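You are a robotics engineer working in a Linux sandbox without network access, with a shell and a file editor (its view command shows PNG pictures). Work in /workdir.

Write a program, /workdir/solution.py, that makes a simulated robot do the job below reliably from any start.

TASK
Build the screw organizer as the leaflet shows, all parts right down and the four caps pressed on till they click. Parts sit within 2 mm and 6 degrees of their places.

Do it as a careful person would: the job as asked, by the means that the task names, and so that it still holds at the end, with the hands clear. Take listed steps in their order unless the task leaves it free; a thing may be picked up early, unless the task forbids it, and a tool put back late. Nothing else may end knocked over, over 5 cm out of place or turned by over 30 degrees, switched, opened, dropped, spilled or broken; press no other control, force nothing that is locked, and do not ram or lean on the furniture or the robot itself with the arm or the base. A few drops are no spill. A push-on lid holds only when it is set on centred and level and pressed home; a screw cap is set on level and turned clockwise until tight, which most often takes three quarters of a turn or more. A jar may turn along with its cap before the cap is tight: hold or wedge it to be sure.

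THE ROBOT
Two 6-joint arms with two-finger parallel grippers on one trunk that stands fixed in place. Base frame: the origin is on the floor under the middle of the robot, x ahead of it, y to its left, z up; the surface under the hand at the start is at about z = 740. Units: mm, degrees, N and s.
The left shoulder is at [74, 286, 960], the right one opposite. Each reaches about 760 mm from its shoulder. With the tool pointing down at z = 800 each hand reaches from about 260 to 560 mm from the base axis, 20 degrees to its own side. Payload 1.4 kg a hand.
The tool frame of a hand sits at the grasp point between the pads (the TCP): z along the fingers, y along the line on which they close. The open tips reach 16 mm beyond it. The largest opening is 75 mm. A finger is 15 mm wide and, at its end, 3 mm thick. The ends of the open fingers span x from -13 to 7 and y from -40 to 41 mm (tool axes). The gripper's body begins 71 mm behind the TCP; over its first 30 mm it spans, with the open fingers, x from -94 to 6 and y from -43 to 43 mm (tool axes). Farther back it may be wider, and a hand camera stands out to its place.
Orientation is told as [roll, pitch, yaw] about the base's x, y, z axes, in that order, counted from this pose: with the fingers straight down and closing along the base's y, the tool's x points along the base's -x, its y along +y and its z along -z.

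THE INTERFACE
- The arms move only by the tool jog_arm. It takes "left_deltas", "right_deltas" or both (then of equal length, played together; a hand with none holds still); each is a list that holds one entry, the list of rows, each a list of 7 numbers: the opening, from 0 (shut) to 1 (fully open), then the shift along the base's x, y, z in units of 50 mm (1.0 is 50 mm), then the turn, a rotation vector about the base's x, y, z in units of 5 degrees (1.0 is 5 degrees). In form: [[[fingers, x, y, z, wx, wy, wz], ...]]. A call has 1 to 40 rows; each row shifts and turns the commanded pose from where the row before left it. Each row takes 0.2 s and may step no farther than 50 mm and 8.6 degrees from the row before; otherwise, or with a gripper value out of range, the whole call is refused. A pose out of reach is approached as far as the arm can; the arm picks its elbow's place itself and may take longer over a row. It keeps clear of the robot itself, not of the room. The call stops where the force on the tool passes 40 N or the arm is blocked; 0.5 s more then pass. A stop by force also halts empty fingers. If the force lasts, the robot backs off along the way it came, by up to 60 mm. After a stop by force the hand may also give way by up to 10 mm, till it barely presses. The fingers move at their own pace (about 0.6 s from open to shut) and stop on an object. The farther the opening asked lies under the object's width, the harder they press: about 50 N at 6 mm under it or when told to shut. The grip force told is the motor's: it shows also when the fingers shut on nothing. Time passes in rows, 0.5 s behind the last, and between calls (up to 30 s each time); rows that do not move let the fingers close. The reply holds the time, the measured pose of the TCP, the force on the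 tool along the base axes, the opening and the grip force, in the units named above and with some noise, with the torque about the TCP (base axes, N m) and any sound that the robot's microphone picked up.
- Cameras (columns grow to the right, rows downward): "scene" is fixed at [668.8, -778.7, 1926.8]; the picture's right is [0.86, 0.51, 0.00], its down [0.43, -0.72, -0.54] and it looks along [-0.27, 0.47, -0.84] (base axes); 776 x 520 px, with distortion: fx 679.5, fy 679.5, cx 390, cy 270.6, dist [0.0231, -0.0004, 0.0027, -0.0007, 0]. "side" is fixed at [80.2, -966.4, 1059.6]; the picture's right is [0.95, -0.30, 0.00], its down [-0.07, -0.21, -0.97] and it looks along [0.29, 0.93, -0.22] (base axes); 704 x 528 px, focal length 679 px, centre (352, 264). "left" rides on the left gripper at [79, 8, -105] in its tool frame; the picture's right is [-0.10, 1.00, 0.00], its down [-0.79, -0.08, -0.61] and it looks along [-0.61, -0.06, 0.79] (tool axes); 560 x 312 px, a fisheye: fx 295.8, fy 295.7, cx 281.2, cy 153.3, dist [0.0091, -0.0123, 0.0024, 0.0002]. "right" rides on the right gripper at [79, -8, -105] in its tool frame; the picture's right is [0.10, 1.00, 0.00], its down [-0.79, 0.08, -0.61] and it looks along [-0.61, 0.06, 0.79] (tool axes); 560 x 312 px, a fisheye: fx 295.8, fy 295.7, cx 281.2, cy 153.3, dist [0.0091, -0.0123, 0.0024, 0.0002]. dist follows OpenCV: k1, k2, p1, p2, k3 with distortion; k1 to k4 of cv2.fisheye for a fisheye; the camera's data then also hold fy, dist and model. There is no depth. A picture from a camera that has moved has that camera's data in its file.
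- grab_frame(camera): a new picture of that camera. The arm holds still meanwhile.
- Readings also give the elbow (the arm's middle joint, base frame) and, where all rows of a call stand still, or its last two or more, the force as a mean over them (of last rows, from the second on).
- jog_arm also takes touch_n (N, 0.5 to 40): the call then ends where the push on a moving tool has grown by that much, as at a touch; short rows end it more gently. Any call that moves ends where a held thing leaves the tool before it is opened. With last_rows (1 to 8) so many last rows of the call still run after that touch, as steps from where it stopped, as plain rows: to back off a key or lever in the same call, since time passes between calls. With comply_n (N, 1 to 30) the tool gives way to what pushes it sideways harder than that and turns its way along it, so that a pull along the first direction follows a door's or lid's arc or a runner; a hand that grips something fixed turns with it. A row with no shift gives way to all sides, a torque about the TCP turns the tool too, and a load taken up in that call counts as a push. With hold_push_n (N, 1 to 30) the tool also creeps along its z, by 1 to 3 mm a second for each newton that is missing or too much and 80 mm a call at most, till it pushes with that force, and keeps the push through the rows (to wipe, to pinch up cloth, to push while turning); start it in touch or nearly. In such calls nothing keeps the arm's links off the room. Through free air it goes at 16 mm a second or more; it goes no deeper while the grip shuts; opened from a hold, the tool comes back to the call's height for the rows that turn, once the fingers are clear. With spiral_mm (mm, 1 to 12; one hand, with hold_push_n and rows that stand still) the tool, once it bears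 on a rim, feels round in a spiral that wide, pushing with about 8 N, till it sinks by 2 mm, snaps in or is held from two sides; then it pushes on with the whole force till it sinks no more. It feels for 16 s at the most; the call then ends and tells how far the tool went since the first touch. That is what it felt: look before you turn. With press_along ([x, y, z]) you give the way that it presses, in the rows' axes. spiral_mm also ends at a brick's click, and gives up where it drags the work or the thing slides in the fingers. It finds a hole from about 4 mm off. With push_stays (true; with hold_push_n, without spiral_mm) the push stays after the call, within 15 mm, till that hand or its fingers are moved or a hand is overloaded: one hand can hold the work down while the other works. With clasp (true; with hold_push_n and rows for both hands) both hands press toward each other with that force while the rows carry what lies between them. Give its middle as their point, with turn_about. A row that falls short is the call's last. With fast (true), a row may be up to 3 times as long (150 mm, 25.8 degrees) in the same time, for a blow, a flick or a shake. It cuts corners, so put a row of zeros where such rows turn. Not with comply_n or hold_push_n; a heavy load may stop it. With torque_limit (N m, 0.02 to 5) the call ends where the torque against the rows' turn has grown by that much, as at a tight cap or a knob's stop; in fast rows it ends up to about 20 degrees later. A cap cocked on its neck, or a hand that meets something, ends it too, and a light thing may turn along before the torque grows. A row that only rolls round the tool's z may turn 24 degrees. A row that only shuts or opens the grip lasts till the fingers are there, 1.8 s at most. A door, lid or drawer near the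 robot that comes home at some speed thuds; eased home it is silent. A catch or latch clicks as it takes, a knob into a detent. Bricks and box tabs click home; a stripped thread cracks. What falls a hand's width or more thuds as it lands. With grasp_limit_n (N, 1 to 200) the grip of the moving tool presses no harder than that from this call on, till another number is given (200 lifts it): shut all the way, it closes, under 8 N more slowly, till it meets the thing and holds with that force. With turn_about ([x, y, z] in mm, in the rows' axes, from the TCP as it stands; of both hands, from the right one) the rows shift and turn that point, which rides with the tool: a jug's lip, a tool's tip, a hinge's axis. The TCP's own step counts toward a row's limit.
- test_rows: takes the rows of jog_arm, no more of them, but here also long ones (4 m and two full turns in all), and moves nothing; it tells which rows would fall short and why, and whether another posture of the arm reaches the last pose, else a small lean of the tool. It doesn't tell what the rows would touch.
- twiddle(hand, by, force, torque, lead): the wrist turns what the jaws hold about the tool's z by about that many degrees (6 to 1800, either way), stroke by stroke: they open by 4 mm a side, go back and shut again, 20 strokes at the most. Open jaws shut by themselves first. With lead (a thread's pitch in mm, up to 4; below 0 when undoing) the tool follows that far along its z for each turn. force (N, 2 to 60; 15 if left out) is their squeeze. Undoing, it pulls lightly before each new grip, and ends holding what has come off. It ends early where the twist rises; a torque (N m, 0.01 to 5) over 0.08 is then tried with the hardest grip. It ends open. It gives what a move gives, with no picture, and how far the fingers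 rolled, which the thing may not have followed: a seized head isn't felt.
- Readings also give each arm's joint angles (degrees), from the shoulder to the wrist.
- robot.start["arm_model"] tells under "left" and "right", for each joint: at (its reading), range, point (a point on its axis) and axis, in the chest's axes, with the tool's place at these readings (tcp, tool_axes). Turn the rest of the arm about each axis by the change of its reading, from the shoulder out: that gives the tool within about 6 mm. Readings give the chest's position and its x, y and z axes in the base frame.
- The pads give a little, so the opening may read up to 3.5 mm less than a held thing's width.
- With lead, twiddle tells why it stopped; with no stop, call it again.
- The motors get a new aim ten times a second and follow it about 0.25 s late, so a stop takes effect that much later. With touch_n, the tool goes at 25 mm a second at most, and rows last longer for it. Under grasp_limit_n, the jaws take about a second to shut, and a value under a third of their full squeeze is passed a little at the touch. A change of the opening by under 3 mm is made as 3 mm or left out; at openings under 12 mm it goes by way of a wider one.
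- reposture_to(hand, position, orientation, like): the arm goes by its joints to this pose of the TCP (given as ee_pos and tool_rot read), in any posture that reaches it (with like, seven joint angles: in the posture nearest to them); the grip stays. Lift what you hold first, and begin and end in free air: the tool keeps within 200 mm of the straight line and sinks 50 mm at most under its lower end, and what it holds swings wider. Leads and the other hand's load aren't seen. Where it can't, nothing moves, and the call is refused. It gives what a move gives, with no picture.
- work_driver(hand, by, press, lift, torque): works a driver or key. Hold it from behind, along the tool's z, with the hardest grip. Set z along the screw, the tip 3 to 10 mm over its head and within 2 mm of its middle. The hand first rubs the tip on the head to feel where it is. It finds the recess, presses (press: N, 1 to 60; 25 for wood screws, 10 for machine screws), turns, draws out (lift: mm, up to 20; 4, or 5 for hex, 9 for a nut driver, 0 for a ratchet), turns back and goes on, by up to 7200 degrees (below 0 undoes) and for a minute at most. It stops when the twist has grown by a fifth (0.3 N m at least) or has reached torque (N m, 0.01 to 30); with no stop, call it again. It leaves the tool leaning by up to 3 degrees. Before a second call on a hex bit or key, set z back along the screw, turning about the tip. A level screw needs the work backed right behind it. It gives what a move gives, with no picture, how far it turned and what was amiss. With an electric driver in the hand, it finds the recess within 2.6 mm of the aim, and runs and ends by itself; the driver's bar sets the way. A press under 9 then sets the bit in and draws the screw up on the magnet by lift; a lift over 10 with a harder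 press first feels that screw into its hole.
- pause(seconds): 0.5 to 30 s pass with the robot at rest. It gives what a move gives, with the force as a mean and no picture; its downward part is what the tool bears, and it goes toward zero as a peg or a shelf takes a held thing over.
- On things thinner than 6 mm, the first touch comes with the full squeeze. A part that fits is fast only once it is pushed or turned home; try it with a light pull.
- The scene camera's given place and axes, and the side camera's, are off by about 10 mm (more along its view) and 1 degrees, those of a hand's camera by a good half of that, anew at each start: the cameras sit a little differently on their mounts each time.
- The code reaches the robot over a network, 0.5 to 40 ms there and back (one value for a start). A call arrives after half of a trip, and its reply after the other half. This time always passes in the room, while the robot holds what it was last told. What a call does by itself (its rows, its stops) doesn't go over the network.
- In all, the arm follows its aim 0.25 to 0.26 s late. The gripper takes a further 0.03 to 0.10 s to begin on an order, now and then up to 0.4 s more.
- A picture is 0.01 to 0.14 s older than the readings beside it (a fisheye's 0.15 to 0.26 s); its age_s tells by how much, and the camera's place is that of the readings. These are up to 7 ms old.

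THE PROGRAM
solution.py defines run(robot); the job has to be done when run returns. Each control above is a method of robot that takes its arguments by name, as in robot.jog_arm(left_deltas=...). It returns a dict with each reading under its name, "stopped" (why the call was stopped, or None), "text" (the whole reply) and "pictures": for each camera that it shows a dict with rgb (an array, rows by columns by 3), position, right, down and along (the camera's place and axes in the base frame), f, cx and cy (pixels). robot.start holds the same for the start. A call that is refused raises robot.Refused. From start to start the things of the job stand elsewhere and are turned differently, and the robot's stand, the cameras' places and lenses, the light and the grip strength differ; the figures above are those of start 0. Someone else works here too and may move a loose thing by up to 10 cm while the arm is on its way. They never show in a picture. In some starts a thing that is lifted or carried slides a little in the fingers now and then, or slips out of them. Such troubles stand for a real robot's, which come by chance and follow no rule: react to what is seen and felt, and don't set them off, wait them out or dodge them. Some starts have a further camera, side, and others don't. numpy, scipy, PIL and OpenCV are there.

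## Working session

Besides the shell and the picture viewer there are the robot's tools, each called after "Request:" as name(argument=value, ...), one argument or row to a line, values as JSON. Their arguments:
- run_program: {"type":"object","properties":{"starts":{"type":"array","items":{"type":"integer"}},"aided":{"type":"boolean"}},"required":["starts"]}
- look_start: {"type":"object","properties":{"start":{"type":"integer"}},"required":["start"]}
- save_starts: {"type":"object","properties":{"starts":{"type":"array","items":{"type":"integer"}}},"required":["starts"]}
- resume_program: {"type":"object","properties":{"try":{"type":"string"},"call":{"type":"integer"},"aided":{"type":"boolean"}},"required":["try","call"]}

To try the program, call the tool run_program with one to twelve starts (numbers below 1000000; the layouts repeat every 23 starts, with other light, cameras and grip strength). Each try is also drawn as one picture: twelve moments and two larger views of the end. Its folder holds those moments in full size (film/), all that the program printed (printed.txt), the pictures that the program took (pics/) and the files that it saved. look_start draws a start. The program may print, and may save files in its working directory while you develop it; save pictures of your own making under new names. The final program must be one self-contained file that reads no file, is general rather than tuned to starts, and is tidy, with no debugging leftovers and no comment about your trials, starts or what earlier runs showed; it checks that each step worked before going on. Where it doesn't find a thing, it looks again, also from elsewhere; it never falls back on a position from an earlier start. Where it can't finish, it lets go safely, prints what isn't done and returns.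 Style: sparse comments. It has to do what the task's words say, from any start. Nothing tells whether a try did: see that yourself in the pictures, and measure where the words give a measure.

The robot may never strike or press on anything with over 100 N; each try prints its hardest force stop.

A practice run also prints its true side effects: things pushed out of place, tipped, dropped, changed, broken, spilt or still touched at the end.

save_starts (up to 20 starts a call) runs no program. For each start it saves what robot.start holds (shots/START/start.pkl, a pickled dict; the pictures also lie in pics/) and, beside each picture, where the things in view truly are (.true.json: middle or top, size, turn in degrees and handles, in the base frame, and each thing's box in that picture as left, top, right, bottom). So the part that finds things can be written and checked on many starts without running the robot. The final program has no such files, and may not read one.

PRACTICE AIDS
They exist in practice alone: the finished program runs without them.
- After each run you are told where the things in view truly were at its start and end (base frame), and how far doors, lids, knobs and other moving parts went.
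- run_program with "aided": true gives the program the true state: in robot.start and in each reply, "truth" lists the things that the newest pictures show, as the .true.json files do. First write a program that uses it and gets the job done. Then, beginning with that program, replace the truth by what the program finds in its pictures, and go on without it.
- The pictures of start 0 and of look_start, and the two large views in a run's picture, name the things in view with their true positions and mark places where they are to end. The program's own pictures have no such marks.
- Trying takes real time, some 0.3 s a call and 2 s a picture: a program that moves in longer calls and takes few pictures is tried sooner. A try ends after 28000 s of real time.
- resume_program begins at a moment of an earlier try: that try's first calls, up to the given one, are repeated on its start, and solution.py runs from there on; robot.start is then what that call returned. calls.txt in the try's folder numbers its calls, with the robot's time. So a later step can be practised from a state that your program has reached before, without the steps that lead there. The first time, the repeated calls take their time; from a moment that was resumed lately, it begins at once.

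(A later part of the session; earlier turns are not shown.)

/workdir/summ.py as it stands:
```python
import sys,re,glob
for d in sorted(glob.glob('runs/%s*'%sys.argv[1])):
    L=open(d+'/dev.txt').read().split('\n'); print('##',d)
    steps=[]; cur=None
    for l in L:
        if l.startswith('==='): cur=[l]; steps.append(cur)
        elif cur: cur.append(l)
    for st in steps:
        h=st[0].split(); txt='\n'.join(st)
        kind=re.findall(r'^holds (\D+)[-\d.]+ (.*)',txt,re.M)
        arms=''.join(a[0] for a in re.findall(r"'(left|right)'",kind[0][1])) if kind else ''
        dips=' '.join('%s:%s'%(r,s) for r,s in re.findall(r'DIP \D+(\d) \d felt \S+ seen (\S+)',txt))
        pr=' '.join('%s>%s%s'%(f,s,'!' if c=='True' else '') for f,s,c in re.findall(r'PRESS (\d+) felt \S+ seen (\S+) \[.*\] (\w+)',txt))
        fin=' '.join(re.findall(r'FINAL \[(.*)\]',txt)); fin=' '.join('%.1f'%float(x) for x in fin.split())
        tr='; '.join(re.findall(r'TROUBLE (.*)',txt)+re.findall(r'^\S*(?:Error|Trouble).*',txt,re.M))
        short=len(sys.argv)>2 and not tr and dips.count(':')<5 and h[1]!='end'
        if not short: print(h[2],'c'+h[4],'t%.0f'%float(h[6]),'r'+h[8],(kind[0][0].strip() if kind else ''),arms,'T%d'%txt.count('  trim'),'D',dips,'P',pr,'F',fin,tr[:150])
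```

```bash
cd /workdir; cat t41_a.txt t41_b.txt; python summ.py 021 short | cut -c1-230; for s in 116 119 122 125 127 130 134 135 137; do echo == $s; grep -n "drag\|haul\|TROUBLE.*blocked\|^kit \[-[1-9]" runs/021_start$s/dev.txt | awk '/drag/{c++; last=$0; next} {if(c){print c " drags; last: " last; c=0}; print}' | cut -c1-170 | head -12; done
```

```text
17  | l1 lr10 l1 lr13 | r1 r1 | r1 r1 | l1 l1 | l1 l2 | r2 rl11 r2 r2 140s
22  | lr18/8 lrl18 r0 l1 | r3H HAUL43 | r1 r5/6 | r1 r1 | lr12 l8/6 | r2 l2 | r4 r3 r2 r2 663s
10  | r3H | r5 r1 r4 r1 | r4H HAUL43 | r6/6 r1 | r1 r1 | lr16/6 r5/2 | r1 r2 | r3 r4 r2 r2 82s
19  | l2 l1 l2 lr17b19 | lr10H HAUL43 | r1 r1 | r1 r2 | l2 l1 | l1 l1 | r3 l3 r3 r2 223s
6  | l1 lr9 lr9 lr9 | r1 r1 | r1 r1 | l5 l1 | r2 l1 | r2 r3 r5 r1 272s
15  | l2 lr21/16 | rl15H | l2 l0 | r2H HAUL43 | r1 r1 | r1 r2 | l2 l1 | l1 l1 | l3 r3 r2 r4 80s
20  | rlr20H | r3 r2 r1 r0 | r2H HAUL43 | r1 r5/6 | r1 r1 | lr16/6 r5/2 | r1 r2 | r3 r2 r2 r2 80s
16  | l2 l1 lr14 l1 | r1H HAUL43 | r1 r1 | r1 r2 | l2 l1 | l1 l1 | r3 l3 r4 r2 449s
18  | l4 l2 l1 r2 | r1H HAUL43 | r1 r1 | r1 r2 | l2 l1 | l1 l1 | r3 l3 r4 r2 145s
11  | r4H | l1 r1 l1 l1 | r1 r1 | r1 r1 | l2 l1 | l1 l2 | r2 l3 r2 r2 104s
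14  | l1 l1 l1 l1 | r1 r1 | r1 r1 | l1 l1 | l1 l1 | r2 l3 r2 r2 71s
21  | l1 r1 l2 l2 | r1 r1 | r1 r1 | r5/2 l1 | r1 l1 | r4 r2 r1 r3 145s
## runs/021_start116
4 c247 t354 r1399   T0 D  P  F  the left arm was stopped: stopped in row 4 (left hand): the arm was blocked; the commanded pose is now the measured one; the left arm was held up; the
4 c412 t779 r2967   T0 D  P  F  
## runs/021_start117
12 c620 t834 r3292 cap r T2 D  P  F  the cap is not seen in the hand
11 c644 t877 r3417 cap r T2 D  P  F  the cap is not seen in the hand
14 c738 t1035 r3911 cap r T3 D  P  F  no way to a place where the hands can meet
14 c765 t1091 r4064 cap lr T0 D  P  F  no way to a place where the hands can meet
16 c840 t1208 r4379   T0 D  P  F  
## runs/021_start118
2 c135 t212 r986 corner post rl T0 D  P  F  the right arm was stopped: stopped in row 7 (right hand): the held thing left the tool; the commanded pose is now the measured one
8 c454 t672 r2454 long wall l T32 D 0:10.1 P  F  the long wall is held up
6 c545 t783 r3000 long wall l T12 D  P  F  the long wall is held up
6 c589 t853 r3235 long wall lr T3 D  P  F  the long wall has slid in the hand
16 c1005 t1414 r5097   T0 D  P  F  
## runs/021_start119
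9 c539 t776 r2871 long wall l T7 D  P  F  the long wall has slid in the hand
15 c819 t1169 r4208 cap r T1 D  P  F  the cap is not seen in the hand
14 c841 t1211 r4293 cap r T1 D  P  F  the cap is not seen in the hand
14 c857 t1242 r4363 cap r T2 D 0:2.2 P  F  the right arm was stopped: stopped in row 5 (right hand): the arm was blocked; the commanded pose is now the measured one
15 c880 t1276 r4463 cap r T0 D  P  F  the cap is not seen in the hand
14 c887 t1288 r4528   T0 D  P  F  the right arm was stopped: stopped in row 6 (right hand): the held thing left the tool; the commanded pose is now the measured one; the left arm was h
14 c980 t1570 r5098   T0 D  P  F  the corner post is not in its place
14 c1073 t1946 r5895   T0 D  P  F  no corner post is found
14 c1138 t2237 r6603   T0 D  P  F  
## runs/021_start122
4 c379 t616 r2242   T4 D  P  F  the right arm was stopped: stopped in row 4 (right hand): the arm was blocked; the commanded pose is now the measured one
4 c434 t698 r2661 long divider r T0 D  P  F  the right arm was stopped: stopped in row 3 (right hand): the held thing left the tool; the commanded pose is now the measured one
5 c474 t760 r2900 long divider r T1 D  P  F  the kit is not where it was
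8 c642 t971 r3645 long wall lr T6 D  P  F  the kit is not where it was
9 c744 t1124 r4174 long wall r T39 D 0:6.5 1:-1.4 1:-2.0 1:-1.4 1:-2.2 1:3.4 P 4>-1.2 F 0.2 0.9 0.1 0.1 0.3 -0.1 
16 c1129 t1623 r5637   T0 D  P  F  
## runs/021_start125
0 c28 t82 r406 cap rlr T1 D  P  F  no way to a place where the hands can meet
0 c40 t114 r495 cap rlr T0 D  P  F  no way to a place where the hands can meet
0 c43 t120 r525 cap rlr T0 D  P  F  no way to a place where the hands can meet
1 c138 t275 r1027 corner post r T3 D  P  F  the corner post is not seen in the hand
4 c302 t495 r1713   T0 D  P  F  the right arm was stopped: stopped in row 4 (right hand): the arm was blocked; the commanded pose is now the measured one
5 c413 t655 r2529 long divider r T2 D  P  F  the kit is not where it was
16 c1007 t1438 r5164   T0 D  P  F  
## runs/021_start127
9 c588 t801 r3125 long wall l T23 D 0:4.5 1:1.9 1:1.5 1:2.1 1:2.0 1:1.9 1:1.9 1:6.5 P 4>-1.0 F -0.8 -1.1 -0.1 0.2 -1.0 0.1 
10 c704 t921 r3689 short wall l T0 D  P  F  the short wall has slid in the hand
16 c962 t1280 r4780   T0 D  P  F  
## runs/021_start130
0 c56 t180 r723 cap rl T1 D  P  F  no way to a place where the hands can meet
4 c359 t700 r2334   T2 D  P  F  the left arm was stopped: stopped in row 4 (left hand): the arm was blocked; the commanded pose is now the measured one; the left arm was stopped: sto
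4 c398 t771 r2658 long divider r T28 D 0:-2.2 0:-1.8 0:-2.3 0:-2.1 0:-2.4 0:-2.2 0:-2.9 0:-2.6 0:-3.0 0:-2.8 0:-2.4 0:-2.3 P  F  the long divider does not go in
4 c507 t893 r3261 long divider r T54 D 0:-1.5 0:-1.0 0:-2.1 0:-1.6 0:-1.9 0:-1.9 0:-2.4 0:-2.2 0:-5.7 0:-2.7 0:-4.0 0:-2.8 P  F  the long divider does not go in
4 c645 t1007 r3918 long divider rl T105 D 0:-9.1 0:-11.8 0:-5.7 0:-6.3 0:-5.7 0:-7.0 0:-7.1 0:-9.3 0:-5.2 0:-5.8 0:-5.0 0:-5.4 P  F  the long divider does not go in
4 c870 t1214 r4886 long divider l T126 D 0:-8.4 0:-8.6 0:-5.6 0:-6.8 0:-5.9 0:-6.6 0:-9.3 0:-12.5 0:-10.5 0:-14.2 0:-5.9 0:-7.6 P  F  the long divider does not go in
4 c1117 t1415 r5918 long divider lr T66 D 0:-2.0 0:-1.7 0:-2.6 0:-2.4 0:-2.5 0:-2.0 0:-2.7 0:-1.9 P  F  
4 c1266 t1561 r6610   T0 D  P  F  
## runs/021_start132
0 c25 t38 r377   T0 D  P  F  no grasp takes the corner post to its place
1 c76 t190 r859 corner post lr T3 D  P  F  no way to a place where the hands can meet
3 c187 t398 r1601   T0 D  P  F  no grasp takes the corner post to its place
3 c189 t398 r1633   T0 D  P  F  no grasp takes the corner post to its place
3 c191 t398 r1686   T0 D  P  F  no grasp takes the corner post to its place
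3 c193 t398 r1743   T0 D  P  F  no grasp takes the corner post to its place
3 c195 t398 r1798   T0 D  P  F  no grasp takes the corner post to its place
3 c197 t398 r1850   T0 D  P  F  no grasp takes the corner post to its place
3 c199 t398 r1903   T0 D  P  F  no grasp takes the corner post to its place
3 c201 t398 r1952   T0 D  P  F  no grasp takes the corner post to its place
3 c203 t398 r2004   T0 D  P  F  no grasp takes the corner post to its place
3 c205 t398 r2052   T0 D  P  F  no grasp takes the corner post to its place
3 c208 t611 r2084   T0 D  P  F  
## runs/021_start134
4 c243 t402 r1509   T0 D  P  F  the left arm was stopped: stopped in row 4 (left hand): the arm was blocked; the commanded pose is now the measured one; the left arm was held up; the
4 c408 t838 r2748 long divider r T4 D 0:4.1 P 4>-13.3 F  the long divider is not in its place
4 c564 t1269 r3766 long divider r T9 D 0:2.3 P  F  the long divider is not seen in the hand; the left arm was held up
4 c747 t1822 r5204 long divider r T10 D 0:9.6 P 4>-14.6 F  the long divider is not in its place
4 c866 t2123 r5891   T0 D  P  F  no long divider is found
4 c867 t2123 r5954   T0 D  P  F  
## runs/021_start135
4 c267 t422 r1575   T3 D  P  F  the right arm was stopped: stopped in row 4 (right hand): the arm was blocked; the commanded pose is now the measured one; the right arm was stopped: 
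4 c340 t543 r2217 long divider r T21 D  P  F  the long divider is not seen in the hand
4 c404 t650 r2601 long divider r T0 D  P  F  the long divider has slid in the hand
4 c412 t671 r2672 long divider r T96 D 0:-8.8 0:-8.7 0:-8.4 0:-8.5 0:-8.7 0:-8.7 0:-7.0 0:-7.3 0:-6.7 0:-6.9 0:-6.7 0:-7.1 P  F  the long divider does not go in
4 c661 t886 r4068 long divider r T104 D 0:-7.5 0:-7.5 0:-7.4 0:-7.4 0:-7.5 0:-7.6 0:-6.4 0:-6.5 0:-6.5 0:-6.5 0:-6.4 0:-6.5 P  F  the long divider does not go in
4 c886 t1085 r5145 long divider rlr T55 D 0:-7.4 0:-7.4 0:-7.3 0:-7.3 0:-7.6 0:-7.6 0:-5.6 0:-5.5 0:-5.5 0:-5.6 0:-5.7 0:-5.6 P  F  the long divider does not go in
4 c1064 t1296 r6035 long divider r T66 D 0:-6.7 0:-6.6 0:-6.9 0:-7.0 0:-6.6 0:-6.7 P  F  
4 c1190 t1406 r6609   T0 D  P  F  
## runs/021_start137
1 c71 t173 r758 corner post lrl T2 D  P  F  no way to a place where the hands can meet
3 c195 t391 r1544 corner post lr T5 D  P  F  the fingers did not close on the corner post
4 c304 t564 r2039   T3 D  P  F  the right arm was stopped: stopped in row 4 (right hand): the arm was blocked; the commanded pose is now the measured one
4 c328 t598 r2201   T1 D  P  F  the right arm was stopped: stopped in row 4 (right hand): the arm was blocked; the commanded pose is now the measured one
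8 c574 t898 r3422 long wall lr T73 D 0:3.3 1:-3.6 1:-2.9 1:-3.1 1:-2.4 1:-1.8 1:-1.5 1:-0.5 1:-0.3 1:-1.6 1:-1.5 1:-0.6 1:-0.5 P  F  the long wall does not go in
6 c768 t1124 r4387 long wall r T103 D 0:4.5 1:1.7 1:1.7 1:-2.2 1:-2.2 1:-1.9 1:-2.0 1:-3.2 1:-3.6 1:-1.0 1:-1.2 1:-1.0 1:-0.6 P  F  the long wall does not go in
12 c1286 t1705 r6601   T0 D  P  F  
== 116
289:  haul grip 1.7489686175480033 left [ 0.    0.   40.09] [ 0.   -0.34 -0.94] [-29.85  60.54  58.41  50.56  18.87  60.86]
354:  haul grip 1.74866165407714 left [ 0.    0.   40.09] [ 0.   -0.34 -0.94] [-29.85  60.35  58.48  50.77  19.12  60.56]
358:  haul [-0.18  0.56 -0.07 -0.17 -0.1   0.28] 37.5
14 drags; last: 372:  drag [-34.45   0.03  -2.14   0.1    2.29  -0.12] [-124.12   11.69   -0.15] [20.2 -0.4 -4.2] 37.5
374:TROUBLE the left arm was stopped: stopped in row 4 (left hand): the arm was blocked; the commanded pose is now the measured one
377:kit [-1.45 -0.27  0.   -0.   -0.   -0.11] q 0.77 n 1106
== 119
311:  haul grip 1.7923401897594524 left [ 0.    0.   40.09] [ 0.   -0.34 -0.94] [-30.44  60.34  58.66  50.33  18.33  58.89]
364:  haul grip 1.7657757487658496 left [ 0.    0.   40.09] [ 0.   -0.34 -0.94] [-30.2   60.22  58.74  50.27  18.46  58.89]
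369:  haul [-0.34 -0.49 -0.15 -0.02  0.05  0.06] 37.5
18 drags; last: 387:  drag [-2.57 -1.01 -1.27 -0.41 -0.9   0.31] [-132.55   12.73    9.48] [23.6 -2.  -3.3] 37.5
389:kit [-30.14   0.79  -0.     0.    -0.    -0.04] q 0.74 n 455
1259:TROUBLE the right arm was stopped: stopped in row 5 (right hand): the arm was blocked; the commanded pose is now the measured one
== 122
526:  haul grip 0.7242729719710598 right [ 0.  0. 39.] [ 0.  0. -1.] [ 4.22 60.66 59.42 61.43 -0.26 92.97]
531:  haul [-1.54 -0.29  3.58  0.25 -0.05 -0.14] 0.0
1 drags; last: 532:  drag [-43.   0.   0.   0.   0.   0.] [ -3.    -0.78 -19.89] [ 2.13 -0.11  4.86] 0.0
536:  haul grip 0.7261369415694262 right [ 0.  0. 39.] [ 0.  0. -1.] [ 4.1  60.62 59.35 61.39 -0.22 93.05]
542:  haul [ 1.24  0.44  3.72  0.11 -0.08  0.03] 0.0
1 drags; last: 543:  drag [-43.   0.   0.   0.   0.   0.] [ -6.76  -0.79 -20.84] [-0.47 -0.52  5.93] 0.0
547:  haul grip 0.7259547394408681 right [ 0.  0. 39.] [ 0.  0. -1.] [ 4.1  60.61 59.36 61.41 -0.28 93.03]
552:  haul [ 0.76  0.3  -0.09  0.01  0.04 -0.02] 37.8
21 drags; last: 573:  drag [-4.94  0.97 -4.45  0.15  0.65  0.18] [-133.82   -0.25    6.73] [23.9  0.9 -0.3] 37.8
575:TROUBLE the right arm was stopped: stopped in row 4 (right hand): the arm was blocked; the commanded pose is now the measured one
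580:kit [-26.64  -0.84   0.     0.    -0.    -0.15] q 0.64 n 906
700:kit [-11.98  -3.36  -0.     0.    -0.    -1.64] q 0.74 n 847
== 125
377:  haul grip 0.7035398790622307 right [ 0.  0. 39.] [ 0.  0. -1.] [ 5.16 59.59 61.3  59.38  2.12 93.96]
435:  haul grip 0.7095032979633416 right [ 0.  0. 39.] [ 0.  0. -1.] [ 5.21 59.7  61.21 59.42  2.15 94.  ]
440:  haul [-0.03  0.67 -0.73 -0.01 -0.07 -0.  ] 37.6
20 drags; last: 460:  drag [-3.34  1.29 -3.55  0.22  0.4   0.98] [-126.08   -2.29    3.57] [20.   0.6 -2.2] 37.6
462:TROUBLE the right arm was stopped: stopped in row 4 (right hand): the arm was blocked; the commanded pose is now the measured one
465:kit [-30.03  -0.73   0.    -0.    -0.    -1.07] q 0.72 n 793
469:  haul grip 0.5674029998176413 right [ 0.  0. 39.] [ 0.  0. -1.] [ 5.27 51.92 75.95 52.32  2.07 95.22]
479:  haul [-0.69 -0.82  2.84 -0.01  0.07 -0.03] 0.0
1 drags; last: 480:  drag [-12.97   0.     0.     0.     0.     0.  ] [  0.84  -2.05 -14.41] [-5.07 -0.39  4.2 ] 0.0
487:  haul grip 0.5675035302325406 right [ 0.  0. 39.] [ 0.  0. -1.] [ 5.34 51.6  76.45 52.01  2.17 95.22]
495:  haul [ 0.76 -0.32 -0.79  0.13 -0.23 -0.03] 37.6
24 drags; last: 542:  drag [-6.16 -0.53 -0.46 -0.04  0.72  0.02] [-99.65  -3.47   1.44] [12.  -1.  -2.5] 37.6
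== 127
347:  haul grip 1.506297779359107 left [ 0.  15.  39.8] [ 0.   -0.17 -0.98] [-31.97  63.1   52.87  57.92   8.25  52.44]
396:  haul grip 1.512700121102342 left [ 0.  15.  39.8] [ 0.   -0.17 -0.98] [-32.19  63.08  52.79  57.97   8.24  52.33]
403:  haul [-0.01  0.38  0.1   0.09 -0.04  0.32] 37.8
20 drags; last: 423:  drag [-1.63  1.33 -1.17  0.38  0.28 -0.35] [-128.17   15.34   12.12] [20.4  0.5 -4.5] 37.8
425:kit [-26.89  -0.53  -0.     0.     0.     1.1 ] q 0.77 n 812
== 130
463:  haul grip 1.7353181971950462 left [ 0.    0.   40.09] [ 0.   -0.34 -0.94] [-30.55  60.08  58.9   49.91  18.05  60.21]
512:  haul grip 1.706513053065394 left [ 0.  30.  39.8] [ 0.   -0.17 -0.98] [-30.6   61.75  55.26  57.33   9.36  61.46]
518:  haul [-0.92  2.11 -0.16  0.23  0.    0.07] 37.7
15 drags; last: 533:  drag [-29.47   2.42  -2.02   0.3    2.12   0.37] [-126.8    16.07    8.21] [18.7  1.7 -3.4] 37.7
535:TROUBLE the left arm was stopped: stopped in row 4 (left hand): the arm was blocked; the commanded pose is now the measured one
538:kit [-26.73   0.09  -0.    -0.    -0.     1.41] q 0.70 n 735
== 134
281:  haul grip 1.2530989929312555 left [ 0.  15.  39.8] [ 0.   -0.17 -0.98] [-32.7   61.27  56.1   54.78   8.01  55.47]
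345:  haul grip 1.2868929468952617 left [ 0.  15.  39.8] [ 0.   -0.17 -0.98] [-32.6   61.45  55.6   55.26   8.21  55.43]
349:  haul [-0.18 -0.55 -0.17 -0.14 -0.31  0.03] 37.7
17 drags; last: 366:  drag [-13.04   1.99  -0.43  -0.05   0.99   0.31] [-139.53   28.36    8.37] [23.4 -2.6 -3.2] 37.7
368:TROUBLE the left arm was stopped: stopped in row 4 (left hand): the arm was blocked; the commanded pose is now the measured one
371:kit [-23.71   1.06  -0.    -0.    -0.     0.18] q 0.76 n 926
== 135
328:  haul grip 1.09493169663666 right [ 0.  0. 39.] [ 0.  0. -1.] [ 4.39 63.45 54.19 65.8   0.57 93.07]
382:  haul grip 1.055886804390315 right [ 0.  0. 39.] [ 0.  0. -1.] [ 4.26 63.27 54.59 65.52  0.54 92.95]
387:  haul [ 0.13 -0.59 -1.06  0.04 -0.11 -0.02] 37.6
17 drags; last: 404:  drag [-3.67  2.24 -0.76  0.54 -0.74  1.1 ] [-120.     -2.3    19.16] [23.8  1.5 -4.3] 37.6
406:kit [-28.7   -2.02   0.    -0.    -0.    -1.31] q 0.78 n 904
417:  haul grip 0.6528362987452296 right [ 0.  0. 39.] [ 0.  0. -1.] [ 4.29 54.82 70.86 57.66  0.65 94.38]
423:  haul [-0.64 -1.37 -1.36  0.04 -0.01 -0.12] 37.6
22 drags; last: 445:  drag [-7.37 -0.35 -0.51  0.05  0.89  0.06] [-99.77  -3.31   8.4 ] [15.9  0.1 -4.4] 37.6
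447:TROUBLE the right arm was stopped: stopped in row 4 (right hand): the arm was blocked; the commanded pose is now the measured one
464:  haul grip 0.6500749988424535 right [ 0.  0. 39.] [ 0.  0. -1.] [ 4.24 54.84 70.94 57.86  0.64 94.37]
480:  haul [-0.94  2.04 10.67  0.47 -0.14  0.89] 0.0
== 137
376:  haul grip 1.1994636466842228 right [ -0. -15.  39.] [ 0.  0. -1.] [ 14.12  61.86  57.27  59.73  -0.31 105.59]
429:  haul grip 1.2090389439844842 right [ -0. -15.  39.] [ 0.  0. -1.] [ 14.04  61.8   57.4   59.6   -0.26 105.63]
436:  haul [-0.09  0.12 -0.4   0.17  0.08 -0.12] 37.8
12 drags; last: 448:  drag [-35.16  -0.72  -1.79   0.07   2.28   0.28] [-104.39   -4.73   -3.92] [14.7 -1.  -3.9] 37.8
450:TROUBLE the right arm was stopped: stopped in row 4 (right hand): the arm was blocked; the commanded pose is now the measured one
456:  haul grip 1.1931165209544823 right [ -0. -15.  39.] [ 0.  0. -1.] [ 13.96  61.73  57.24  59.77  -0.08 105.73]
466:  haul [ 0.05  0.8  -0.72  0.11  0.09  0.25] 37.8
15 drags; last: 495:  drag [-32.2   -0.35  -0.53   0.11   2.     0.32] [-136.42   -7.31    7.88] [21.9  1.7 -3.8] 37.8
497:TROUBLE the right arm was stopped: stopped in row 4 (right hand): the arm was blocked; the commanded pose is now the measured one
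500:kit [-10.28  -0.61   0.     0.    -0.    -0.09] q 0.71 n 991
504:  haul grip 1.1501607053808447 right [ 0.  0. 39.] [ 0.  0. -1.] [ 15.98  59.88  60.82  58.04  -0.21 107.7 ]
514:  haul [ 0.23  0.56  3.14 -0.05 -0.05  0.15] 0.0
```

```bash
cd /workdir; cat seg.py strip.py pics.py; grep "=== end" runs/021*/dev.txt | cut -c1-120; python seg.py 021_start137 574 770 "    cam,    travel,    line,   trim,TEXT" | cut -c1-220 | head -150
```

```text
import sys,re
d,a,b=sys.argv[1],int(sys.argv[2]),int(sys.argv[3]); drop=sys.argv[4].split(',') if len(sys.argv)>4 else ['trim','cam ','lineup']
on=False
for l in open('runs/%s/dev.txt'%d):
    if l.startswith('==='): on=a<=int(l.split()[4])<=b
    if on and not any(k and l.strip().startswith(k) for k in drop): print(re.sub(r' +',' ',l.rstrip()).replace('[ ','[').replace(' ]',']')[:220])
"""strip.py run from to [cols]: the pictures taken between two calls, with moves listed."""
from env import *
start,calls=load_calls('/workdir/runs/'+sys.argv[1]); a,b=int(sys.argv[2]),int(sys.argv[3]); ims=[]
for i in range(a,min(b,len(calls))):
    n,k,r=calls[i]
    if n=='grab_frame':
        im=cv2.imdecode(r['pictures'][k['camera']]['rgb'],1); im=cv2.resize(im,(560,312)); cv2.putText(im,'%d %s'%(i,k['camera']),(4,14),0,.5,(255,255,0),1); ims.append(im)
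    elif n=='jog_arm' and isinstance(r,dict) and len(sys.argv)<6:
        h='left' if 'left_deltas' in k else 'right'
        print(i,h[0],len(k[h+'_deltas'][0]),'t',r['time_s'],r[h+'_ee_pos'],r[h+'_tool_rot'],'F',r[h+'_ft_force'],r[h+'_opening'],[l for l in r['text'].split('\n') if 'heard' in l or 'stopped' in l] or '')
c=int(sys.argv[4]) if len(sys.argv)>4 else 2
ims+=[0*ims[0]]*(-len(ims)%c); save('a',np.vstack([np.hstack(ims[i:i+c]) for i in range(0,len(ims),c)]))
"""pics.py run cols n1 n2 ...: the pictures of those calls (first picture at or after each)."""
from env import *
start,calls=load_calls('/workdir/runs/'+sys.argv[1]); c=int(sys.argv[2]); ims=[]
for a in sys.argv[3:]:
    i=int(a)
    while calls[i][0]!='grab_frame': i+=1
    n,k,r=calls[i]; im=cv2.imdecode(r['pictures'][k['camera']]['rgb'],1); im=cv2.resize(im,(560,312)); cv2.putText(im,'%d %s'%(i,k['camera']),(4,14),0,.5,(255,255,0),1); ims.append(im)
ims+=[0*ims[0]]*(-len(ims)%c); save('a',np.vstack([np.hstack(ims[i:i+c]) for i in range(0,len(ims),c)]))
runs/021_start116/dev.txt:=== end 4 call 412 t 778.8 real 2967 cpu 146
runs/021_start117/dev.txt:=== end 16 call 840 t 1207.5 real 4379 cpu 235
runs/021_start118/dev.txt:=== end 16 call 1005 t 1414.0 real 5097 cpu 303
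runs/021_start119/dev.txt:=== end 14 call 1138 t 2237.1 real 6603 cpu 910
runs/021_start122/dev.txt:=== end 16 call 1129 t 1622.7 real 5637 cpu 386
runs/021_start125/dev.txt:=== end 16 call 1007 t 1438.5 real 5164 cpu 272
runs/021_start127/dev.txt:=== end 16 call 962 t 1280.1 real 4780 cpu 237
runs/021_start130/dev.txt:=== end 4 call 1266 t 1561.2 real 6610 cpu 323
runs/021_start132/dev.txt:=== end 3 call 208 t 610.7 real 2084 cpu 435
runs/021_start134/dev.txt:=== end 4 call 867 t 2123.1 real 5954 cpu 811
runs/021_start135/dev.txt:=== end 4 call 1190 t 1405.5 real 6609 cpu 206
runs/021_start137/dev.txt:=== end 12 call 1286 t 1704.6 real 6601 cpu 419
=== step 8 call 574 t 897.7 real 3422 cpu 283
kit [0.32 -0.42 -0. -0. -0. -0.13] q 0.76 n 984
costs long wall [[8.8, 17.7], [14.8, 23.8]] [[0, 1], [1, 0]]
holds long wall 17.7 [('left', [0.0, 0.0, 20.0], [-0.26, 0.0, -0.97]), ('right', [-16.0, 0.0, -25.0], [0.61, -0.0, 0.79])]
 travel left [0.46 -0.41 1.31 -1.11 0.24 0.11] [-0.12 -0.07 -0.28 0.3 -0.13 0.18] [0.03 0.11 0.04 0.18 0.16 -0.]
 cam left [0.35 2.37 2.86 0.12 0.01 0.42] q 0.78 n 642
 sight [-0.03 -0.33 -0.13 -0.12 -0.31 -0.11] q 0.76 n 192
 line left [0.32 1.7 -2.23]
 line left [-0.27 1.76 -4.52]
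 trim [-0.09 0.59 -1.51 -0.01 0.03 0.09] [-0. -0.4 -0. -0. 0.33 0.07]
 cam left [-0.64 -1.77 1.49 -0.26 -0.02 -0.1] q 0.73 n 569
 sight [0.39 0.04 0.04 0.14 0.19 0.13] q 0.72 n 207
 line left [-1.11 0.03 -0.99]
 trim [-1.11 0.03 -0.99 -0.22 -0.03 -0.01] [-0. -0. -0. -0.25 0.11 -0.09]
 trim [1.07 -0.32 -3.26 -0.35 -0.77 -0.02] [-0. -0.38 -0. 0.58 -0. -0.09]
 closed 5.0 6.0 [-0.44 0. 0.06 0. -0.35 0.]
 line left [0.58 1.21 -4.84]
 cam left [-0.34 0.34 0.64 0.01 0.04 0.06] q 0.81 n 521
 regrip [-0.4 0.44 0.19 -0.11 -0.85 0.51] q 0.73 n 105 grip [-0.84 0.44 0.25 -0.11 -1.2 0.51]
holds long wall 17.0 [('left', [-0.0, -0.0, 21.0], [-0.28, 0.0, -0.96]), ('right', [16.0, -0.0, -25.0], [-0.61, 0.0, 0.79])]
 travel right [0.12 -0.03 -0.28 0.25 -0.01 0.05] [-0.02 0.13 -0.11 -0. -0.07 -0.05] [0.08 -0.08 0.04 0.01 0.12 -0.05]
 travel left [0.13 0.96 -0.23 0.23 -0.33 -0.01] [-0.13 -0.13 -0.25 0.28 -0.1 0.18] [0.04 0.16 0.06 0.2 0.19 -0.]
 travel right [-0.08 0.26 -0.43 -0.01 -0.7 -0.23] [-0.01 0.11 -0.06 -0. -0.01 -0.02] [0.09 -0.1 0.08 0.01 0.08 -0.07]
 line right [1.27 0.41 3.47]
 cam LOST right q 0.00 n 0
 meet [1.46 0.49 -0.43 1.12 0.38 -0.25] q 0.70 n 54
 line right [-0.27 -0.59 -0.46]
 cam LOST right q 0.00 n 0
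 meet [-0.05 -0.02 0.07 0.09 -0.04 -0.] q 0.65 n 69
 line right [-0.47 -0.13 0.47]
 closed 5.0 6.0 [0.54 0. 0.06 0. 0.07 0.]
 line left [-0.73 -0.82 -2.24]
 cam LOST right q 0.00 n 0
 regrip [-0.3 -0.4 0.11 0.08 -0.36 -0.34] q 0.72 n 38 grip [0.24 -0.4 0.17 0.08 -0.29 -0.34]
holds long wall 4.3 [('right', [16.0, -0.0, -25.0], [-0.61, 0.0, 0.79])]
 travel right [0.03 0.23 0.31 -1.38 0.43 0.54] [-0.01 0.08 -0.09 0.06 -0.06 -0.08] [0.09 -0.11 0.1 -0.03 0.04 -0.11]
 watcher [1.24 1.42 1.53 1.67] 37 own 2.67
 travel left [-0.15 0.21 -0.16 0.43 -0.09 -0.44] [-0.12 -0.15 -0.24 0.24 -0.09 0.23] [0.03 0.14 0.05 0.23 0.18 0.03]
 cam right [0.34 -0.83 -1.6 -0.46 -0.03 -0.16] q 0.58 n 673
 cam left [0.87 -0.33 -0.5 -0.07 -0.06 -0.08] q 0.79 n 740
 regrip [-0.28 -0.54 -0.26 -0.19 0.23 -0.17] q 0.68 n 110 grip [-0.03 -0.94 -0.09 -0.11 -0.07 -0.51]
 bundle [0.68 0.8 0.74] [-0.07 -1.15 -0.2 -0.25 0.05 -0.64] [-0.28 0.35 -0.07 -0.6 -0.26 0.27] [-0.05 -0.07 -0.05 -0.15 0.25 -0.35]
 lineup [-5.76 -4.4 -2.27 -3.93 11.18 10.42 -0.31 -0.32 -0.24]
 line right [-1.46 -1.66 -2.89]
 trim [-2.17 5.34 -0.83 1.35 -1.12 -1.96 -0.35 0.17 -0.03] [-0. -0. -0. -0.45 -0.7 -0.]
 trim [-1.11 -6.96 -0.43 -2.66 1.66 1.39 -0.11 -0.49 0.01] [-0. 0.4 -0. 0.34 -0.35 0.12]
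 cam right [-0.72 1.26 0.28 0.16 0.15 0.21] q 0.58 n 678
 cam left [0.07 -0.2 -0.09 -0.01 -0.04 -0.01] q 0.79 n 736
 bundle [0.77 0.77 0.73] [0.01 -0.83 -0.5 -0.23 -0.14 -0.72] [-0.36 0.27 -0.1 -0.41 -0.32 0.07] [0.05 -0.25 -0.08 -0.16 0.09 -0.59]
 lineup [1.25 7.04 0.51 3.5 -0.01 -0.17 -0.07 0.24 0.12]
 trim [1.25 7.04 0.51 3.5 -0.01 -0.17 -0.07 0.24 0.12] [-0. -0. -0. -0.43 0.31 -0.]
 trim [0.51 -0.96 0.23 -0.2 -1.29 -1.88 -0.24 -0.02 0.08] [-0. -0.3 -0. -0. -0.09 0.18]
 trim [0.39 8.79 0.19 3.05 -3.34 -3.94 -0.25 0.47 0.02] [-0. -0.76 -0. -0.51 0.06 -0.03]
 trim [0.29 -5.01 0.15 -2.17 -0.55 -1.17 -0.25 -0.57 0.01] [-0. -0. -0. -0. -0.69 0.59]
 trim [1.66 -2.72 0.65 -1.87 -0.22 0.07 0.12 -0.38 -0.15] [-0. -0. -0. 0.2 -0. -0.]
 cam right [-0.09 0.5 0.43 -0. -0.2 0.09] q 0.57 n 679
 cam left [-0.17 0.1 -0.36 0.03 0.02 -0.04] q 0.79 n 737
 bundle [0.75 0.79 0.71] [-0.06 -0.82 -0.79 -0.32 -0.12 -0.77] [-0.3 0.22 -0.09 -0.38 -0.26 0.37] [-0.02 -0.21 -0.06 -0.05 0.12 -0.42]
 lineup [1.91 -3.68 0.75 -2.07 0.05 0.38 0.14 -0.54 -0.14]
 trim [1.91 -3.68 0.75 -2.07 0.05 0.38 0.14 -0.54 -0.14] [-0. -0. -0. 0.26 -0. -0.]
 cam right [-0.14 0.12 0.08 -0.02 0.04 0.01] q 0.59 n 677
 cam left [-0.13 0.04 -0.19 0.01 -0. -0.02] q 0.79 n 738
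 bundle [0.74 0.79 0.65] [-0.28 -0.8 -0.81 -0.22 -0.19 -0.74] [-0.37 0.23 -0.12 -0.4 -0.31 0.13] [-0. -0.23 -0.07 -0.06 0.12 -0.79]
 lineup [1.62 -0.18 0.64 -0.68 -0.02 0.15 0.07 -0.32 -0.11]
 cam right [-0.09 0.08 -0.03 -0.01 0.03 0.02] q 0.58 n 678
 cam left [-0.06 0.08 -0.09 0.01 0.02 0.01] q 0.79 n 734
 bundle [0.8 0.76 0.72] [-0.25 -0.77 -0.92 -0.23 0.1 -0.79] [-0.71 0.17 -0.07 -0.27 -1.04 0.31] [0. -0.13 -0.06 -0.26 0.1 -0.58]
 DIP long wall 0 0 felt 3.0 seen 3.3 [1.81 -0.1 -3.26] [0. 0.]
 watcher [0.81 0.91 0.97 1.04] 40 own 2.41
 travel left [-0.19 0.5 -0.14 -0.01 -0.53 -0.32] [-0.1 -0.2 -0.22 0.24 -0.03 0.26] [0.01 0.1 0.06 0.23 0.14 0.01]
 cam right [-0.14 0.02 0.01 -0. 0.01 0.02] q 0.62 n 760
 cam left [1.01 -0.31 0.13 0.07 -0.03 0.35] q 0.73 n 632
 regrip [-0.37 -0.06 0.84 0.13 0.28 -0.05] q 0.75 n 107 grip [-0.57 -0.67 -0.07 -0.1 0.38 -0.84]
 bundle [0.76 0.7 0.79] [-0.84 -0.89 -0.16 -0.25 0.39 -0.95] [-0.92 0.31 -0.2 -0.26 -1.06 0.45] [-0.17 -0.17 0.16 -0.29 -0.1 -0.04]
 lineup [1.9 5.95 4.6 16.09 0.52 1.54 0.42 0.21 -0.03]
 line right [-0.25 0.81 -0.48]
 trim [0.39 0.8 0.94 3.12 -0.36 -0.12 0.1 0.35 0.05] [-0. -0. -0. -0. 0.38 -0.]
 trim [0.35 1.11 0.85 3.66 -0.54 -0.32 0.09 0.4 0.05] [-0. -0. -0. -0. 0.32 0.16]
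 cam right [0.37 -0.53 -0.96 -0.3 -0.04 -0.08] q 0.59 n 762
 cam left [0.16 -0.17 -0.23 -0. 0.06 -0.02] q 0.73 n 630
 bundle [0.68 0.73 0.77] [-1.55 -0.84 -0.32 -0.32 0.47 -0.75] [0.09 -0.13 -0.13 0.29 0.23 0.23] [-0.2 0.02 0.23 -0.14 -0.03 -0.1]
 lineup [-0.42 1.5 -1. -4.55 -1.11 -1.32 -0.09 0.47 -0.38]
 trim [-0.42 1.5 -1. -4.55 -1.11 -1.32 -0.09 0.47 -0.38] [-0. -0. -0. -0. -0.29 -0.41]
 trim [-0.16 1.61 -0.42 0.66 -1.38 -1.12 0.1 0.41 -0.17] [-0. -0.27 -0. -0. -0. -0.]
 trim [-0.17 6.26 -0.45 12.24 -0.99 -0.7 0.11 0.49 -0.18] [-0. -0. -0. -0.87 -0. -0.]
 trim [-0.09 1.47 -0.26 1.12 -1.31 -0.92 0.16 -0.04 -0.17] [-0. -0.28 -0. -0. 0.15 -0.]
 trim [-0.19 1.99 -0.49 1.97 -0.92 -0.67 0.11 -0.08 -0.19] [-0. -0.24 -0. -0. 0.24 -0.]
 cam right [0.06 -0.42 0.07 -0.08 0. 0.] q 0.59 n 763
 cam left [0.03 0.06 0.08 -0. 0.01 0.02] q 0.73 n 630
 bundle [0.7 0.73 0.77] [-1.35 -0.85 -0.81 -0.07 0.11 -0.82] [0.11 -0.09 -0.15 0.24 0.05 0.03] [-0.23 -0.33 0.13 -0.16 -0.18 -0.26]
 lineup [-0.66 2.59 -1.57 3.03 -0.49 -1.1 -0.25 0.04 -0.11]
 trim [-0.66 2.59 -1.57 3.03 -0.49 -1.1 -0.25 0.04 -0.11] [-0. -0. -0. -0.24 -0. -0.]
 trim [-0.63 2.61 -1.5 3.16 -0.48 -1.06 -0.24 0.05 -0.11] [-0. -0. -0. -0.25 -0. -0.]
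 trim [-0.6 2.58 -1.43 3.17 -0.4 -0.95 -0.22 0.04 -0.11] [-0. -0. -0. -0.25 -0. -0.]
 trim [-0.66 2.55 -1.58 2.85 -0.4 -0.91 -0.21 0.04 -0.12] [-0. -0. -0. -0.23 -0. -0.]
 trim [-0.64 2.56 -1.53 2.94 -0.39 -0.88 -0.2 0.04 -0.12] [-0. -0. -0. -0.24 -0. -0.]
 cam right [0.05 -0.14 -0.1 -0.06 -0.1 0.03] q 0.59 n 766
 cam left [0.12 0.01 0.21 -0.01 0.01 0.01] q 0.73 n 627
 bundle [0.71 0.73 0.79] [-1.31 -0.88 -0.76 -0.35 0.55 -1.06] [0.3 -0.01 -0.15 0.12 0.37 0.26] [-0.21 -0.34 0.09 -0.07 -0.23 0.02]
 lineup [-0.54 1.68 -1.36 2.05 -0.65 -0.5 0.06 -0.26 -0.14]
 trim [-0.54 1.68 -1.36 2.05 -0.65 -0.5 0.06 -0.26 -0.14] [-0. -0.12 -0. -0. -0. 0.25]
 trim [-0.51 2.05 -1.3 1.17 -0.75 -0.55 0.09 -0.17 -0.23] [-0. -0. -0. -0.12 -0. -0.]
 cam right [0.22 -0.06 0.31 -0.01 -0.02 -0.05] q 0.59 n 762
 cam left [0.01 0. 0.13 -0.01 0.01 -0.] q 0.72 n 632
 bundle [0.7 0.72 0.79] [-1.08 -0.83 -0.5 -0.35 0.4 -0.94] [0.26 0.04 -0.14 0.06 0.37 -0.12] [-0.2 -0.25 0.1 -0.15 -0.14 0.27]
 lineup [-0.51 1.92 -1.26 -1.24 -0.53 -0.52 0.01 -0.16 -0.32]
 cam right [-0.04 0.23 0.67 0.11 0.01 0.02] q 0.59 n 765
 cam left [0.02 0.07 0.17 -0.02 0.02 0.] q 0.73 n 630
 bundle [0.7 0.75 0.79] [-1.38 -0.95 -0.98 -0.42 0.8 -1.08] [0.24 0.08 -0.23 0.03 0.22 0.1] [-0.23 -0.33 0.1 -0.16 -0.11 -0.15]
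 DIP long wall 1 0 felt -2.0 seen -3.6 [-0.72 -0.61 3.61] [0. 0.]
 cam right [-0.08 0.13 0.49 0.03 -0.01 0.03] q 0.59 n 762
 cam left [0.02 -0.01 0.2 -0.02 0.01 -0.01] q 0.73 n 629
 bundle [0.7 0.74 0.79] [-1.04 -0.92 -0.78 -0.34 0.48 -1.01] [0.12 -0.2 -0.31 0.28 0.1 0.17] [-0.19 -0.27 0.07 -0.23 -0.25 -0.28]
 DIP long wall 1 0 felt -3.0 seen -2.9 [0.08 -0.7 2.9] [0. 0.]
 lineup [-0.04 0.61 -0.18 -0.72 -0.87 -0.19 0.28 -0.16 -0.2]
 cam right [-0.08 0.14 0.13 -0.01 -0. 0.04] q 0.59 n 762
 cam left [0.15 -0.06 0.4 -0.04 -0.01 0.] q 0.74 n 627
 bundle [0.71 0.75 0.78] [-1.71 -0.97 -0.86 -0.37 0.71 -1.07] [0.12 0.03 -0.32 -0.01 0.1 0.17] [-0.14 -0.21 0.05 -0.17 0.01 -0.16]
 DIP long wall 1 1 felt -3.0 seen -3.1 [-0.26 -0.33 3.13] [0.24 0.13]
 cam right [0. -0.02 0.41 0.01 -0.03 0.] q 0.59 n 761
 cam left [0.2 -0.11 0.44 -0.05 -0.01 0.] q 0.73 n 626
 bundle [0.7 0.75 0.79] [-1.71 -0.95 -0.88 -0.33 0.63 -1.06] [0.08 0.24 -0.34 -0.19 0.01 0.02] [-0.11 -0.16 -0.01 -0.18 -0.07 0.12]
 DIP long wall 1 1 felt -2.2 seen -2.4 [-0.5 -0.27 2.37] [0.24 0.13]
 lineup [-0.29 -0.62 -0.87 -0.55 -1.42 -0.4 0.42 -0.17 -0.07]
 cam right [-0.01 0.12 -0.12 -0.02 -0.01 0.02] q 0.59 n 761
 cam left [0.18 -0.11 0.4 -0.05 -0. 0.01] q 0.73 n 631
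 bundle [0.7 0.76 0.79] [-1.34 -0.83 -0.41 -0.21 0.35 -0.88] [-0.06 0.07 -0.33 0.02 -0.09 0.01] [-0.07 -0.13 -0.02 -0.28 0.01 -0.14]
 DIP long wall 1 2 felt -2.6 seen -1.8 [-0. -0.11 1.82] [0.35 0.4]
 cam right [-0.08 0.05 0.42 0.02 0.02 0.01] q 0.59 n 758
 cam left [0.07 -0.06 0.37 -0.05 0.01 0.01] q 0.73 n 629
 bundle [0.71 0.72 0.78] [-1.32 -0.82 -0.88 -0.15 0.42 -0.87] [0.05 0.21 -0.31 -0.13 0.09 -0.26] [-0.09 -0.26 -0.04 -0.06 0.05 -0.05]
 DIP long wall 1 2 felt -0.7 seen -1.5 [-0.11 -0.21 1.52] [0.35 0.4]
 watcher [0.82 0.91 0.97 1.04] 40 own 2.39
 travel left [-0.59 0.48 -0.51 0.19 -1.29 -0.53] [-0.04 -0.25 -0.17 0.22 0.03 0.31] [-0.03 0.07 0.1 0.25 0.09 -0.04]
 cam right [-0.02 -0.01 -0.43 -0.06 0.05 -0.] q 0.60 n 760
 cam left [-1.01 -2.05 -0.94 0.04 0.12 -0.18] q 0.75 n 925
 regrip [-1.19 0.52 0.59 -0.93 -1.48 0.28] q 0.74 n 190 grip [-2.3 -0.18 -0.27 -1.07 -1.06 -0.6]
 bundle [0.75 0.72 0.82] [-1.84 -0.86 -0.24 -1.25 -1.08 -0.66] [0.11 -0.2 0.06 0.25 0.09 -0.2] [-0.08 0.07 -0.25 -0.2 0.08 -0.17]
 lineup [-0.76 2.88 -1.72 -11.64 -0.81 -2.43 -0.66 -0.19 -0.8]
 trim [-0.76 2.88 -1.72 -11.64 -0.81 -2.43 -0.66 -0.19 -0.8] [-0. -0. -0. -0. -0.62 -1.14]
 trim [-0.72 2.39 -1.62 -8.07 -0.71 -2.33 -0.66 -0.38 -0.57] [-0. -0. -0. -0. -0.53 -0.7]
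 trim [-0.74 2.74 -1.64 -2.05 -0.72 -2.42 -0.69 -0.5 -0.3] [-0. -0.33 -0. -0. -0. -0.36]
 trim [-0.74 2.73 -1.65 1.58 -0.62 -2.37 -0.71 -0.61 -0.11] [-0. -0.3 -0. -0.16 -0. -0.]
 trim [-0.74 2.7 -1.65 1.59 -0.63 -2.38 -0.71 -0.62 -0.11] [-0. -0.31 -0. -0.16 -0. -0.]
 cam right [-0.12 0.14 -0.52 -0.07 -0.06 0.07] q 0.59 n 792
 cam left [0.14 0.15 0.1 -0.02 -0.04 0.06] q 0.75 n 899
 bundle [0.75 0.74 0.82] [-1.91 -0.5 -0.21 -0.68 -1. -0.48] [-0.01 0.21 -0.01 -0.3 -0.03 0.46] [-0.08 0.08 -0.27 -0.24 -0.03 -0.17]
 lineup [-0.89 2.18 -2.04 4.6 -1.03 -2.8 -0.72 -0.23 0.14]
 line right [-1.01 -0.79 -2.79]
 trim [-0.66 1.92 -1.5 -0.13 -0.86 -2.24 -0.57 0.3 -0.09] [-0. -0.34 -0. -0. -0. -0.]Traceback (most recent call last):
  File "/workdir/seg.py", line 6, in <module>
    if on and not any(k and l.strip().startswith(k) for k in drop): print(re.sub(r' +',' ',l.rstrip()).replace('[ ','[').replace(' ]',']')[:220])
                                                                    ~~~~~^^^^^^^^^^^^^^^^^^^^^^^^^^^^^^^^^^^^^^^^^^^^^^^^^^^^^^^^^^^^^^^^^^^^^^^^
BrokenPipeError: [Errno 32] Broken pipe
```

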